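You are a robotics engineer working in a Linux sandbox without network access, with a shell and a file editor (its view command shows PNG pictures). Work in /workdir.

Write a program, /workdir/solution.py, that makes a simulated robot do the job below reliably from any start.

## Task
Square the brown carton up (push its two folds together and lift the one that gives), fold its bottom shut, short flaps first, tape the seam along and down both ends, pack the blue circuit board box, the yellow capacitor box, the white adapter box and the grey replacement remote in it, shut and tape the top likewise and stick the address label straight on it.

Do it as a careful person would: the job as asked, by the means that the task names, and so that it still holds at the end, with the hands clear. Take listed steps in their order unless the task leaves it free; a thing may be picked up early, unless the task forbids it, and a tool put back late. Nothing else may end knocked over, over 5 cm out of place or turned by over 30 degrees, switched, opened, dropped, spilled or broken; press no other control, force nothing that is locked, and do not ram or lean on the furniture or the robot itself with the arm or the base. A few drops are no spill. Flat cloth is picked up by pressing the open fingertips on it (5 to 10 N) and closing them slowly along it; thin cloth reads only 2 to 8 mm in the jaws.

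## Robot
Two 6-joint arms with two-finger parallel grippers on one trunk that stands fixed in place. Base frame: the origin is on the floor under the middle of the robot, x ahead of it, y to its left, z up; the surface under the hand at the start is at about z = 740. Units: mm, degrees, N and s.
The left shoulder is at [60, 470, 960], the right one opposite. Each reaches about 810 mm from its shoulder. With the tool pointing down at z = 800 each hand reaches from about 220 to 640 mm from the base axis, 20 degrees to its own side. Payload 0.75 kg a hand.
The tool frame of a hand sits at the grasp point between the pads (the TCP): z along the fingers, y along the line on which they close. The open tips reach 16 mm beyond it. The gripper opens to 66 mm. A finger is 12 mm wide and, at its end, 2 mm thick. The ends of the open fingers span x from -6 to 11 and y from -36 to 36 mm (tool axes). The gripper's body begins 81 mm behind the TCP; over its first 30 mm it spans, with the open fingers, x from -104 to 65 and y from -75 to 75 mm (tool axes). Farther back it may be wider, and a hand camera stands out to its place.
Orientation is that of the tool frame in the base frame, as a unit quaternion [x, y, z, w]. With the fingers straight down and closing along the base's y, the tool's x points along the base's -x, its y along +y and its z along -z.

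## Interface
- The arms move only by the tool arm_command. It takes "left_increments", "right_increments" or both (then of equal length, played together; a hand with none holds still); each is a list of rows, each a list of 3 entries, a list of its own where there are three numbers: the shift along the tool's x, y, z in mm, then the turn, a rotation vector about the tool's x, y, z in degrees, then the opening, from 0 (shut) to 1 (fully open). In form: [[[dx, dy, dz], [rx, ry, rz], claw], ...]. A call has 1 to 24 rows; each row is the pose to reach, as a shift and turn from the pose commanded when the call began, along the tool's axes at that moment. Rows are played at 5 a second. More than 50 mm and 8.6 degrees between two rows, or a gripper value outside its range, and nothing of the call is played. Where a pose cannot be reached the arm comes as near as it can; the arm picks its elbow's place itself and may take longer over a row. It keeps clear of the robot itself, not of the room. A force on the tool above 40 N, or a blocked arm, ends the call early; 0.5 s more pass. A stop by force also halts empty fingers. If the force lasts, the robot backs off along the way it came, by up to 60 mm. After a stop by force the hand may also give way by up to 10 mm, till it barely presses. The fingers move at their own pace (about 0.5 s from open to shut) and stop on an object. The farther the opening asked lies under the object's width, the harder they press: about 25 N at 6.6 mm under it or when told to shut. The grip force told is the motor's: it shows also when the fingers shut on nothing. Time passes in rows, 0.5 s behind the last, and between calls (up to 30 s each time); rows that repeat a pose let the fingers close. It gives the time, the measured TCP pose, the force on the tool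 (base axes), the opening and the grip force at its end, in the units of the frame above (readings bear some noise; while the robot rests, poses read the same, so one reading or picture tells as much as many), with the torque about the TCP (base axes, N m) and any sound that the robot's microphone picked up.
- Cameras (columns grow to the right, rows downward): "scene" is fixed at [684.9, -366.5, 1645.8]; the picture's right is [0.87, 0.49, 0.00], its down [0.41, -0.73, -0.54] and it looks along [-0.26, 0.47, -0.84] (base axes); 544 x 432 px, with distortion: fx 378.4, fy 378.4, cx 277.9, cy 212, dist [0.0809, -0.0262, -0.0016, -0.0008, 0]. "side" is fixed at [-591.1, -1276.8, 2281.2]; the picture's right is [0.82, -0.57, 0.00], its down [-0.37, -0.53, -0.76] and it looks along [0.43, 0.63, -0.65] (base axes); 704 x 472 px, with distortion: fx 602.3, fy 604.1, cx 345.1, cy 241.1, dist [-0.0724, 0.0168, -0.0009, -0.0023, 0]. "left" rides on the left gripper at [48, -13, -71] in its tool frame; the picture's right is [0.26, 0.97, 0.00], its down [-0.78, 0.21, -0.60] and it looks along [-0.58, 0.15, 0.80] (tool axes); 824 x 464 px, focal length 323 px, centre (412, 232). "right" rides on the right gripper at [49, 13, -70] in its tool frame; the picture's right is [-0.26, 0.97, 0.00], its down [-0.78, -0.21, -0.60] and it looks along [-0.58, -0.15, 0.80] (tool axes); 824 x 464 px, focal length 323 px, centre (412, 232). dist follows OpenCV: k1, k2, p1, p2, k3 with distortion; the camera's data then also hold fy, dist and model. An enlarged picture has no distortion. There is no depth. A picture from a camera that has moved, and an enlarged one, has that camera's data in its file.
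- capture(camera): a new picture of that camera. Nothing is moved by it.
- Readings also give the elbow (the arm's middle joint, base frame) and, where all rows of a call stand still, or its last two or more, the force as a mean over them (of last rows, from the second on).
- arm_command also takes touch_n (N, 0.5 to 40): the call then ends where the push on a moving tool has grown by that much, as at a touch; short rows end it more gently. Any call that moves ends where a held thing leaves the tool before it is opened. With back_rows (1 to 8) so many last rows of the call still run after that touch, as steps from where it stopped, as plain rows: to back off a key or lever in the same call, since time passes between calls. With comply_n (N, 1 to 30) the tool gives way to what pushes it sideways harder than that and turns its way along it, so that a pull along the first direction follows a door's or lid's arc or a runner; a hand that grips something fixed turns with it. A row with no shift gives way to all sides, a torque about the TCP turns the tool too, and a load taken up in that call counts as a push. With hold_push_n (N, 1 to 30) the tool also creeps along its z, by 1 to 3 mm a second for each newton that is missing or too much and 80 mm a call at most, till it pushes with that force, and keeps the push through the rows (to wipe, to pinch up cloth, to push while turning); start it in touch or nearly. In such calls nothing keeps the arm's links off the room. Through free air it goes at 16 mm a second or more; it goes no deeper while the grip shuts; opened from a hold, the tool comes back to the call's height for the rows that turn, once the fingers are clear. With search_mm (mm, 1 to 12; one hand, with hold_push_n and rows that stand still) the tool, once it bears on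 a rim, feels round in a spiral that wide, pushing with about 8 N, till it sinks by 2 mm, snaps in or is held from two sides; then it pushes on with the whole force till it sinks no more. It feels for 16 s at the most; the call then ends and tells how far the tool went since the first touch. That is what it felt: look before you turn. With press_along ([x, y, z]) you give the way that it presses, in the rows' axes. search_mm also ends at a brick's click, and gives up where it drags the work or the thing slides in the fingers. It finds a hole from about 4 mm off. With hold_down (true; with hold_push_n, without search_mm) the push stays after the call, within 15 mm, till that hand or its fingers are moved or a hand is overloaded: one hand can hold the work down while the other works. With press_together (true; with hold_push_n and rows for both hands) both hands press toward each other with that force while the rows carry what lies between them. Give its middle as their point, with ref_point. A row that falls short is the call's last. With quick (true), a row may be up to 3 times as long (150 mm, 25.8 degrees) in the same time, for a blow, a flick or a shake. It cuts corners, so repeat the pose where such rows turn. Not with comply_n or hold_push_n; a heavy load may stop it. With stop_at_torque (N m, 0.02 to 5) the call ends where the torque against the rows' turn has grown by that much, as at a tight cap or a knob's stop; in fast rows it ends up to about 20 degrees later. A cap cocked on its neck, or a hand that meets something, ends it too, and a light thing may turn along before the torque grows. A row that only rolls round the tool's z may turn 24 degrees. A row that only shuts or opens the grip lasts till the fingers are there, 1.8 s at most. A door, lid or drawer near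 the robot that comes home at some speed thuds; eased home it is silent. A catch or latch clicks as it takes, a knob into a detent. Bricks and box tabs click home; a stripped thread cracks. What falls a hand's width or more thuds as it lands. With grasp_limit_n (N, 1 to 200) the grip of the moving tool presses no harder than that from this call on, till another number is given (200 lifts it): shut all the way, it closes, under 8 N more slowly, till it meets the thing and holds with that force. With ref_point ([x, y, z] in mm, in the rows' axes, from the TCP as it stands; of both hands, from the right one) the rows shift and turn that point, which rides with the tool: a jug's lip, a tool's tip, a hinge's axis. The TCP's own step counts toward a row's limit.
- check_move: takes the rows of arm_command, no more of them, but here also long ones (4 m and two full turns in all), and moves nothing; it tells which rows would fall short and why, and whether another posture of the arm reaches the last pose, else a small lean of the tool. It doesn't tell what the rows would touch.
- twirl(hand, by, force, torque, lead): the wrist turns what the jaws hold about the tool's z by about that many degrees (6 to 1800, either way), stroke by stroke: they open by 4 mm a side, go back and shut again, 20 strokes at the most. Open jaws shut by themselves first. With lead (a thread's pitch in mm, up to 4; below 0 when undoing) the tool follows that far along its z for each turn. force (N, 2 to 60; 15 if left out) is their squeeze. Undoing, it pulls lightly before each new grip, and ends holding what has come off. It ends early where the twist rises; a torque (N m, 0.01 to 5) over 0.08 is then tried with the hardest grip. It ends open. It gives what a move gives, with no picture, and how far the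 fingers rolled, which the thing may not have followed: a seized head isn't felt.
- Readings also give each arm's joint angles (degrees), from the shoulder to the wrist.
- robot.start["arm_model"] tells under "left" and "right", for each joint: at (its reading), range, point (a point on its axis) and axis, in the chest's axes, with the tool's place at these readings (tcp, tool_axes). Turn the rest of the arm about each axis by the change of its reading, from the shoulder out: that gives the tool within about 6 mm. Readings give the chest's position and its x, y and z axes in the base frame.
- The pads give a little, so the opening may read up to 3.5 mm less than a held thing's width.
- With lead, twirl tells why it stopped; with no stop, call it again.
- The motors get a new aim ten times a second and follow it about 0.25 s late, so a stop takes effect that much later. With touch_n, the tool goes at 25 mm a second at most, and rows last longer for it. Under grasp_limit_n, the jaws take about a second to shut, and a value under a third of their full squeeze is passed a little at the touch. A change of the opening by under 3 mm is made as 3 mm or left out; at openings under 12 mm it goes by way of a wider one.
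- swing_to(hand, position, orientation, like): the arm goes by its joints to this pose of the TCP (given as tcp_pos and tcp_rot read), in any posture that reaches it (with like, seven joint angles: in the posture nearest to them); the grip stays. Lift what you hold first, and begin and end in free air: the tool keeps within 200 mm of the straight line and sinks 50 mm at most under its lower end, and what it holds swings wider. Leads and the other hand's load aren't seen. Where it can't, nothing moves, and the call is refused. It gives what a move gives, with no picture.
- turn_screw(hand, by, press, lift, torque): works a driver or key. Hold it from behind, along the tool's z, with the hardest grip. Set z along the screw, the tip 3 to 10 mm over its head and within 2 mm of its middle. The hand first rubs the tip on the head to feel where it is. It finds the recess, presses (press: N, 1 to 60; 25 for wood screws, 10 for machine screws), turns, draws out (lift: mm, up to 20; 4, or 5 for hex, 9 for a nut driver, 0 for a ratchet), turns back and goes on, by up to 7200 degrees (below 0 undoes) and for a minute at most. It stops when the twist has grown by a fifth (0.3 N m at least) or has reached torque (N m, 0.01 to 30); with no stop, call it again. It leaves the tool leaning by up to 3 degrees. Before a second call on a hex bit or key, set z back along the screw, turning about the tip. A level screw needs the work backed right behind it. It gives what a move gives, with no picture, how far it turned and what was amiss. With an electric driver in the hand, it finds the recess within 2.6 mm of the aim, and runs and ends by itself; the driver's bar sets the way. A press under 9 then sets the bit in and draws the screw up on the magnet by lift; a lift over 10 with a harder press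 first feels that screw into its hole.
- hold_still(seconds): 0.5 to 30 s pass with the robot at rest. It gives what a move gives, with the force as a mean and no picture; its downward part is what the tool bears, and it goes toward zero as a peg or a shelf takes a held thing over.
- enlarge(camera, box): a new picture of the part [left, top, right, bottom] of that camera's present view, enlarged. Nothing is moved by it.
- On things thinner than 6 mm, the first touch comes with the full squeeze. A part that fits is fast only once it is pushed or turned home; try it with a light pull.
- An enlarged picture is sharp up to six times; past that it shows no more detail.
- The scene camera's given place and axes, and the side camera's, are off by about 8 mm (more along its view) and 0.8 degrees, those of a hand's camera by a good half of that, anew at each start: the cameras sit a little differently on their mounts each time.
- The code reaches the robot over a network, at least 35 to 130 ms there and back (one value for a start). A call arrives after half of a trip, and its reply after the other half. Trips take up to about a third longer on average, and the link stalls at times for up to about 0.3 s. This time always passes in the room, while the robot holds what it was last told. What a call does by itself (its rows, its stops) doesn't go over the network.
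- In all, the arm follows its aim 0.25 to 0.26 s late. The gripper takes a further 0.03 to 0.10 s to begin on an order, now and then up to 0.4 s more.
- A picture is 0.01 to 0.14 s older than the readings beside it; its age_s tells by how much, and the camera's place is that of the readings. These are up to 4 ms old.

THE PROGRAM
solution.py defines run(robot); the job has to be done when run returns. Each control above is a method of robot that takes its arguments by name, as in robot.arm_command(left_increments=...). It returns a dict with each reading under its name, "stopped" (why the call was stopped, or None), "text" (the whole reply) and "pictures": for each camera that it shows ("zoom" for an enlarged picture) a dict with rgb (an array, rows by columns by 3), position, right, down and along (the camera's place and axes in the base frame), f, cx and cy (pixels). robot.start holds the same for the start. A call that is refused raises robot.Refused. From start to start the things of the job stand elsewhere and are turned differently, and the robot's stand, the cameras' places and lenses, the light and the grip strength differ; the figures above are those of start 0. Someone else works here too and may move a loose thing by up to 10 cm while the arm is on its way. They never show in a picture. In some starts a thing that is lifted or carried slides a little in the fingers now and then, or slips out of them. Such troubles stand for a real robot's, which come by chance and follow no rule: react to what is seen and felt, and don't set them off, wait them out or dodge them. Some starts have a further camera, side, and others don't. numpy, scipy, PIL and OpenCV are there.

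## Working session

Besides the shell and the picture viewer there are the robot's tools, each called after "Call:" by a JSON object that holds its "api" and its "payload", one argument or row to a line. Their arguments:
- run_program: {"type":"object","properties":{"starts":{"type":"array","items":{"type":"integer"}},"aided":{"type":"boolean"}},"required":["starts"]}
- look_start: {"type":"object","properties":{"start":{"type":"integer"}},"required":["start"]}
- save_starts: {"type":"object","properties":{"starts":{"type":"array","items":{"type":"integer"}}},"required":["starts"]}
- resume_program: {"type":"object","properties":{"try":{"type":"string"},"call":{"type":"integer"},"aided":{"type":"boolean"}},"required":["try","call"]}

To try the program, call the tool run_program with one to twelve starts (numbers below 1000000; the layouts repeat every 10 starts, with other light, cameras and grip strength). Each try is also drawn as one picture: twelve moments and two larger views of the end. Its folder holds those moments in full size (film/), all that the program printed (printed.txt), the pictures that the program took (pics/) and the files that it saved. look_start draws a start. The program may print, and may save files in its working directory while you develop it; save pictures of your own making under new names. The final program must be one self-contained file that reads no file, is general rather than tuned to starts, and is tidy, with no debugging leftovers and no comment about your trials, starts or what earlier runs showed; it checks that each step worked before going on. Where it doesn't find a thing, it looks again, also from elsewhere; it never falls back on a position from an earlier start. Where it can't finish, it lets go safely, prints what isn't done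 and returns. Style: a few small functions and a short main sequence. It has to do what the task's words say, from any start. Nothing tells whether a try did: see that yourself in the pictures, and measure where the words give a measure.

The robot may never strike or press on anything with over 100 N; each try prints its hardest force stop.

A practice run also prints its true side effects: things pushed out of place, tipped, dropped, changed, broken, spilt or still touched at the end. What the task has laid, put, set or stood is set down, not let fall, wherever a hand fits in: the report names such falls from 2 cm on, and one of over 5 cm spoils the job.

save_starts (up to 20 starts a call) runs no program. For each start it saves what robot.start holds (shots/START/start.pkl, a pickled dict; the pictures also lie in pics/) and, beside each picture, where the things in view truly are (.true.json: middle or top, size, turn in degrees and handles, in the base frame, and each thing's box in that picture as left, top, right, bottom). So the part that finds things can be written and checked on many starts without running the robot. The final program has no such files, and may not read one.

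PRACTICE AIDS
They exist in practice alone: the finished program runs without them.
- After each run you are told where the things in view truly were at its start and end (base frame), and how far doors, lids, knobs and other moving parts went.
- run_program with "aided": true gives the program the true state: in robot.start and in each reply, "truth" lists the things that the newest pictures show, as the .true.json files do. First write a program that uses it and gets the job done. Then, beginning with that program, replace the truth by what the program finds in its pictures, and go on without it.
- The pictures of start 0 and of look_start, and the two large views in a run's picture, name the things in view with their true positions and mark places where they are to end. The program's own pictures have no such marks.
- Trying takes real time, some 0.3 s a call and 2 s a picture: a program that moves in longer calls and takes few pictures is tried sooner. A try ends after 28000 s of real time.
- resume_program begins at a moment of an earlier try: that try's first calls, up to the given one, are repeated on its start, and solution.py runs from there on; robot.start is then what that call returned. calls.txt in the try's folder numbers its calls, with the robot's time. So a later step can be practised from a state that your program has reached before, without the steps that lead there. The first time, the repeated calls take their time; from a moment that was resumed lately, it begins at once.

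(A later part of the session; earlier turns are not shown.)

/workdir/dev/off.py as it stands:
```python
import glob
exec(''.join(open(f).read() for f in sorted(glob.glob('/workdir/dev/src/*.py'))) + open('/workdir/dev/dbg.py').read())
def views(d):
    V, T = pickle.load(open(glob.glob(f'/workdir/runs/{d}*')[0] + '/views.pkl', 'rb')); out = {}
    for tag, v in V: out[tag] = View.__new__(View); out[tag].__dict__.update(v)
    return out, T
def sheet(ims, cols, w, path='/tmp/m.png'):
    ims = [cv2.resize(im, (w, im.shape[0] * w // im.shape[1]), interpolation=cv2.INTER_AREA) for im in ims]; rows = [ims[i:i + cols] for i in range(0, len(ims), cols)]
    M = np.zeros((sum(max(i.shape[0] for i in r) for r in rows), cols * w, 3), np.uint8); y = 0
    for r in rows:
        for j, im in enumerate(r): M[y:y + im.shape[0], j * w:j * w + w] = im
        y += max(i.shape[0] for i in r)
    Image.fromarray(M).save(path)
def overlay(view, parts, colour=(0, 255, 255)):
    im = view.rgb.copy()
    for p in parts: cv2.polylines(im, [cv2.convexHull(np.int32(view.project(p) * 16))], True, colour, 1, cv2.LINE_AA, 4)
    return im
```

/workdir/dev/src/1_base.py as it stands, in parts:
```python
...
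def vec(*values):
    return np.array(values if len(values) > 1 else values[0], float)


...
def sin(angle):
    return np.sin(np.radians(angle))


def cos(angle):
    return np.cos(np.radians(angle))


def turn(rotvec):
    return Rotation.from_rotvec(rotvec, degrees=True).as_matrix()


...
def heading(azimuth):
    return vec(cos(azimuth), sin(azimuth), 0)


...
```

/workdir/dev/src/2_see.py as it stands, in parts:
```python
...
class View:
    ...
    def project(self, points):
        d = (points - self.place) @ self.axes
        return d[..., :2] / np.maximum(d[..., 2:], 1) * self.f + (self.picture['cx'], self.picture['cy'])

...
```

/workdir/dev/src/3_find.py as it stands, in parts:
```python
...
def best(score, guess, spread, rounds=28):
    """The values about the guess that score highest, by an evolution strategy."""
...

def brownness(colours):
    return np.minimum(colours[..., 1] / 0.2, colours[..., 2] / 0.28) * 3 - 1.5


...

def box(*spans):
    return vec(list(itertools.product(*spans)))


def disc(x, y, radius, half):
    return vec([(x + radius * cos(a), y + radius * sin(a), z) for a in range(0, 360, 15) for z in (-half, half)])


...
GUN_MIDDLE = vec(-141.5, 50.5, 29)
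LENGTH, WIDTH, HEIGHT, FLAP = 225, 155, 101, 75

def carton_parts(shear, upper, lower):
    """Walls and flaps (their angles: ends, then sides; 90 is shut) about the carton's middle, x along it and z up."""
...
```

View /tmp/m.png

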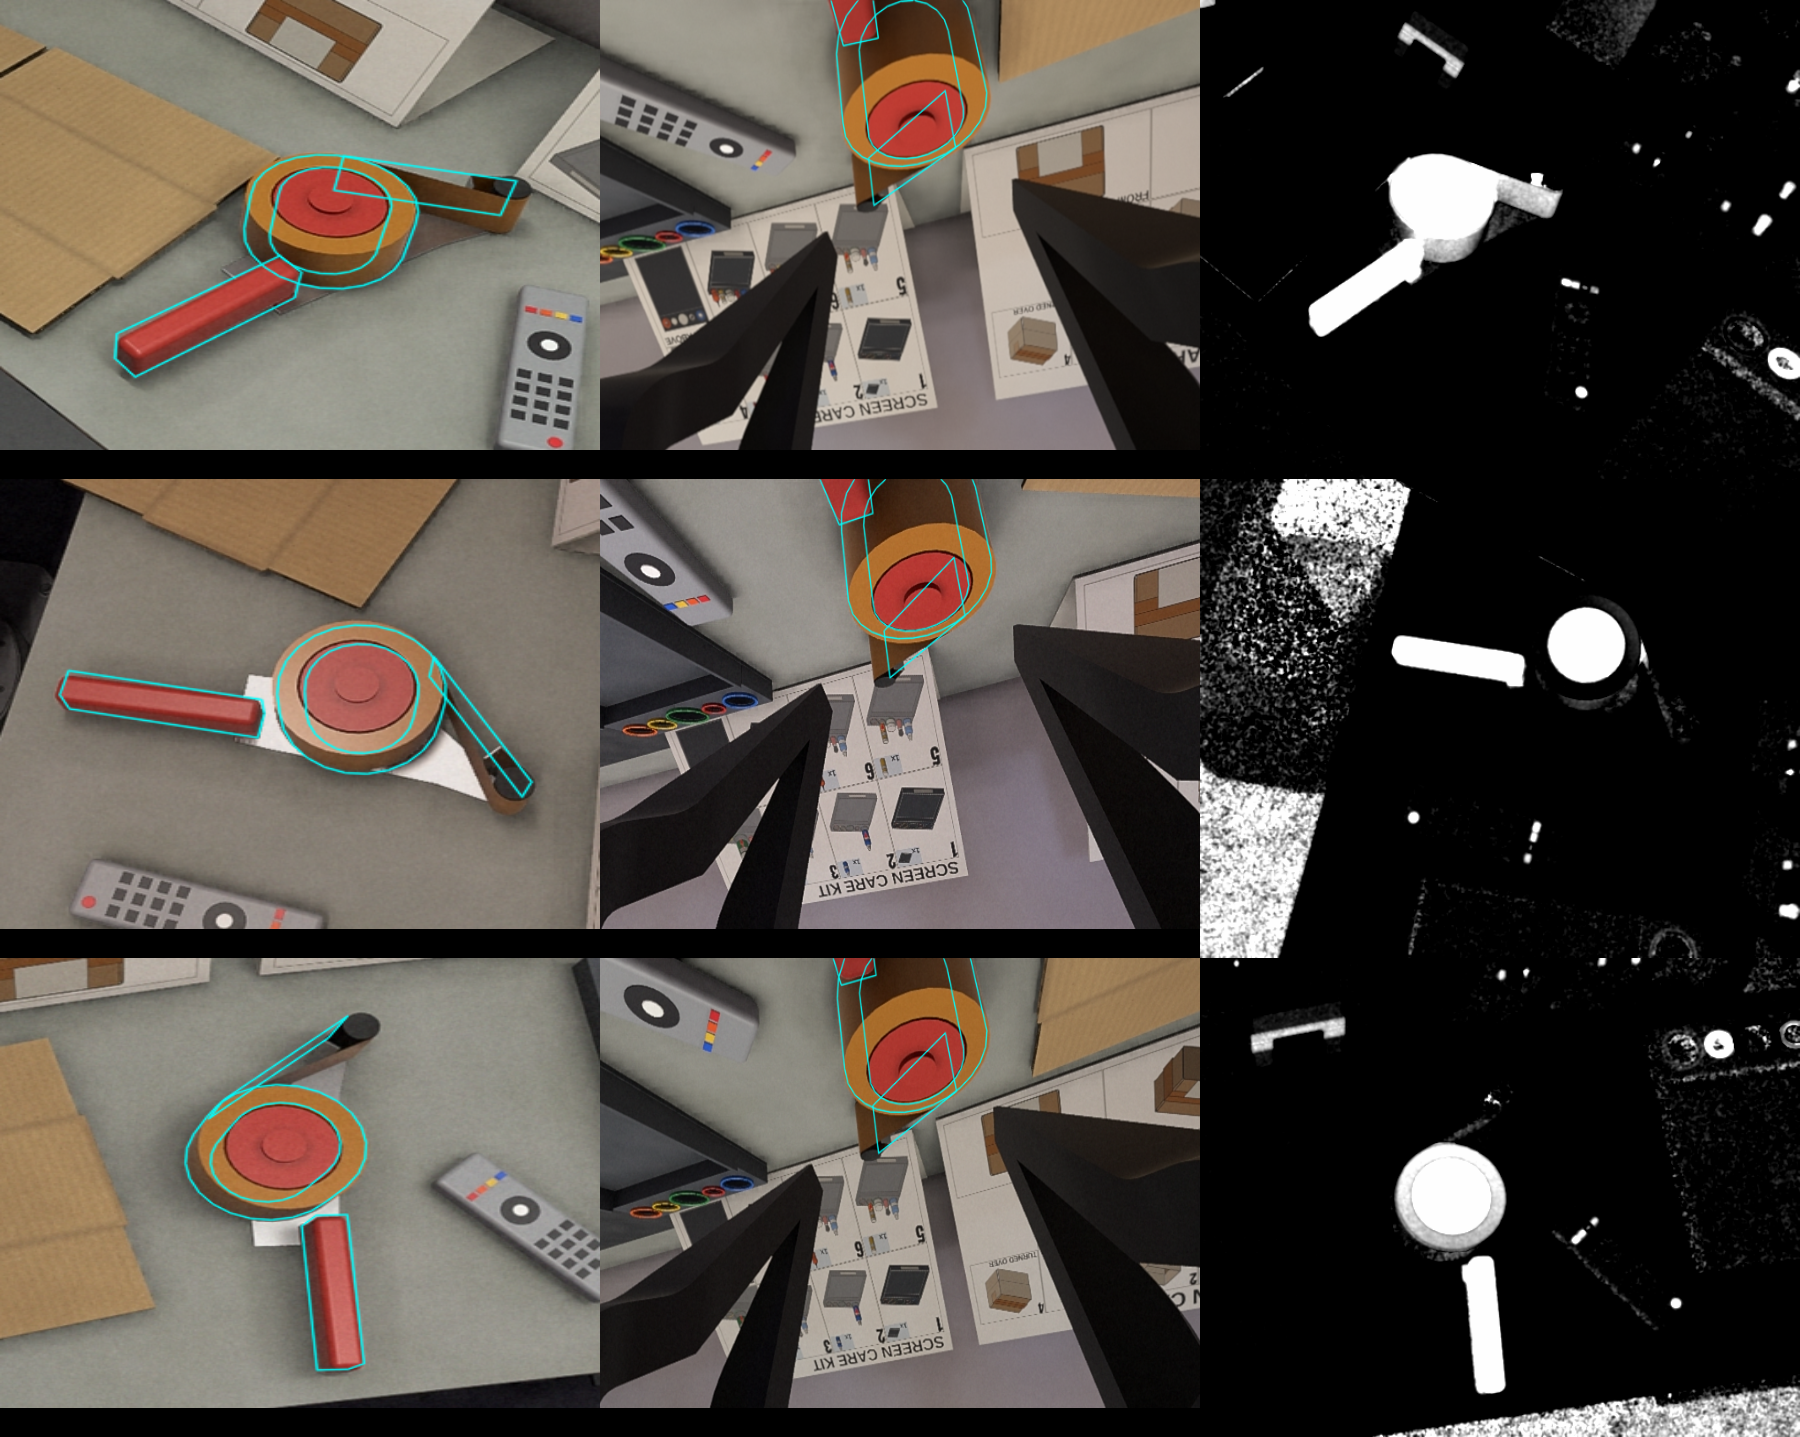

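```bash
cd /workdir/dev; python3 - <<'E'
s=open('src/3_find.py').read()
a=s.index('def brownness'); b=s.index('def box(')
s=s[:a]+'''def warmth(colours):
    return np.minimum(colours[..., 1] / 0.2, (colours[..., 1] + colours[..., 2]) / 0.46) * 3 - 1.5


def redness(colours):
    return (colours[..., 1] - colours[..., 2] - 0.2) * 8


def votes(view, hue):
    """From 1 where the picture has a hue to -1 where it has not, and near 0 where the dark robot may hide it."""
    colours = view.colours()
    sure = np.clip(hue(colours), -np.clip(2.5 * colours[..., 0] + 2.5, 0.1, 1), np.clip(2 * colours[..., 0] + 3.6, 0, 1))
    return cv2.resize(sure, None, fx=0.5, fy=0.5, interpolation=cv2.INTER_AREA)


def cover(views, shape, guess, spread):
    """The values at which a shape (for each hue, its convex parts) best covers the views, and how well (up to 1)."""
    guess, spread = vec(guess), vec(spread)
    maps = [(view, hue, votes(view, hue)) for view in views for hue in shape(guess)]

    def covered(values):
        parts, sums = shape(values), np.zeros(2)
        for view, hue, image in maps:
            mask = np.zeros(image.shape, np.uint8)
            for part in parts[hue]:
                cv2.fillConvexPoly(mask, cv2.convexHull(np.int32((view.project(part) - 0.5) * 8)), 1, shift=4)
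            sums += cv2.countNonZero(mask) * vec(cv2.mean(image, mask)[0], 1)
        return sums

    values = best(lambda v: covered(v)[0] - 30 * norm((v - guess) / spread) ** 2, guess, spread)
    inside, area = covered(values)
    return values, inside / max(area, 1)


'''+s[b:]
a=s.index('def disc('); b=s.index('LENGTH, WIDTH')
s=s[:a]+'''def disc(x, y, radius, heights):
    return vec([(x + radius * cos(a), y + radius * sin(a), z) for a in range(0, 360, 15) for z in heights])


# The gun's axes: from the roller's middle, x away from the handle, y toward the roll, z along the roller.
HANDLE, HUB, ROLL = box((-294, -166), (22.5, 43.5), (-18, 18)), disc(-105, 59, 36, [27]), disc(-105, 59, 53.5, [-25, 25])
GUN_MIDDLE = vec(-141.5, 50.5, 29)


def gun_shape(p, G):
    handle, hub, roll = (p + part @ G.T for part in (HANDLE, HUB, ROLL))
    return {redness: [handle, hub], warmth: [handle, roll]}


'''+s[b:]
open('src/3_find.py','w').write(s)
E
cat > /tmp/t3.py <<'E'
exec(open('off.py').read())
ims=[]
for s in ('4','12','17'):
    V,T=views('055_start'+s)
    def shape(v): G=turn(Z*v[3]); return gun_shape(v[:3]-G@GUN_MIDDLE,G)
    for ks in (['scene right'],['scene right','right gun'],['scene right','right red tape gun']):
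        t0=time.time(); v,q=cover([V[k] for k in ks],shape,(460,-130,798,0),(30,30,8,8)); t=T['red tape gun']; print(v-[*t['centre'][:2],798,t['yaw']],round(q,2),round(time.time()-t0,1))
    def shape(v):
        R=turn(Z*v[3])@np.column_stack([X,Z,-Y]); return {warmth:[v[:3]+p@R.T for p in carton_parts(3,[0]*4,[0]*4)]}
    t=T['brown carton']; ks=['scene carton','left carton','right carton']
    t0=time.time(); v,q=cover([V[k] for k in ks],shape,(450,130,746,90),(50,50,5,12)); print('flat',v[:3]-(vec(t['centre'])-75*heading(t['yaw']+180)),round(v[3]-t['yaw']-180,1),round(q,2),round(time.time()-t0,1))
    ims+=[overlay(V[k],shape(v)[warmth]) for k in ks[:2]]+[cv2.cvtColor(np.uint8(votes(V['scene all'],warmth)*127+127),cv2.COLOR_GRAY2RGB)]
sheet(ims,3,520)
E
python3 /tmp/t3.py
```

```text
[ 3.7 -5.4 -4.4  0.7] 0.9 0.2
[ 2.3 -5.7 -3.8  0.1] 0.86 0.4
[ 2.5 -5.  -5.6  0.4] 0.93 0.4
flat [  9.5 -93.   12.1] 1.9 0.74 1.0
[ 7.5 -3.2 -2.1  0. ] 0.84 0.2
[ 8.3 -4.3  1.1  0.5] 0.83 0.4
[ 7.3 -4.3  1.6 -0.3] 0.91 0.4
flat [11.4 -2.2  5. ] -0.2 0.92 1.0
[ 2.9  2.  -1.7 -0. ] 0.88 0.2
[ 3.1  2.2 -1.   0.5] 0.85 0.4
[ 2.4  2.7 -0.2  0.1] 0.93 0.4
flat [2.  3.5 2.5] 0.2 0.92 1.0
```

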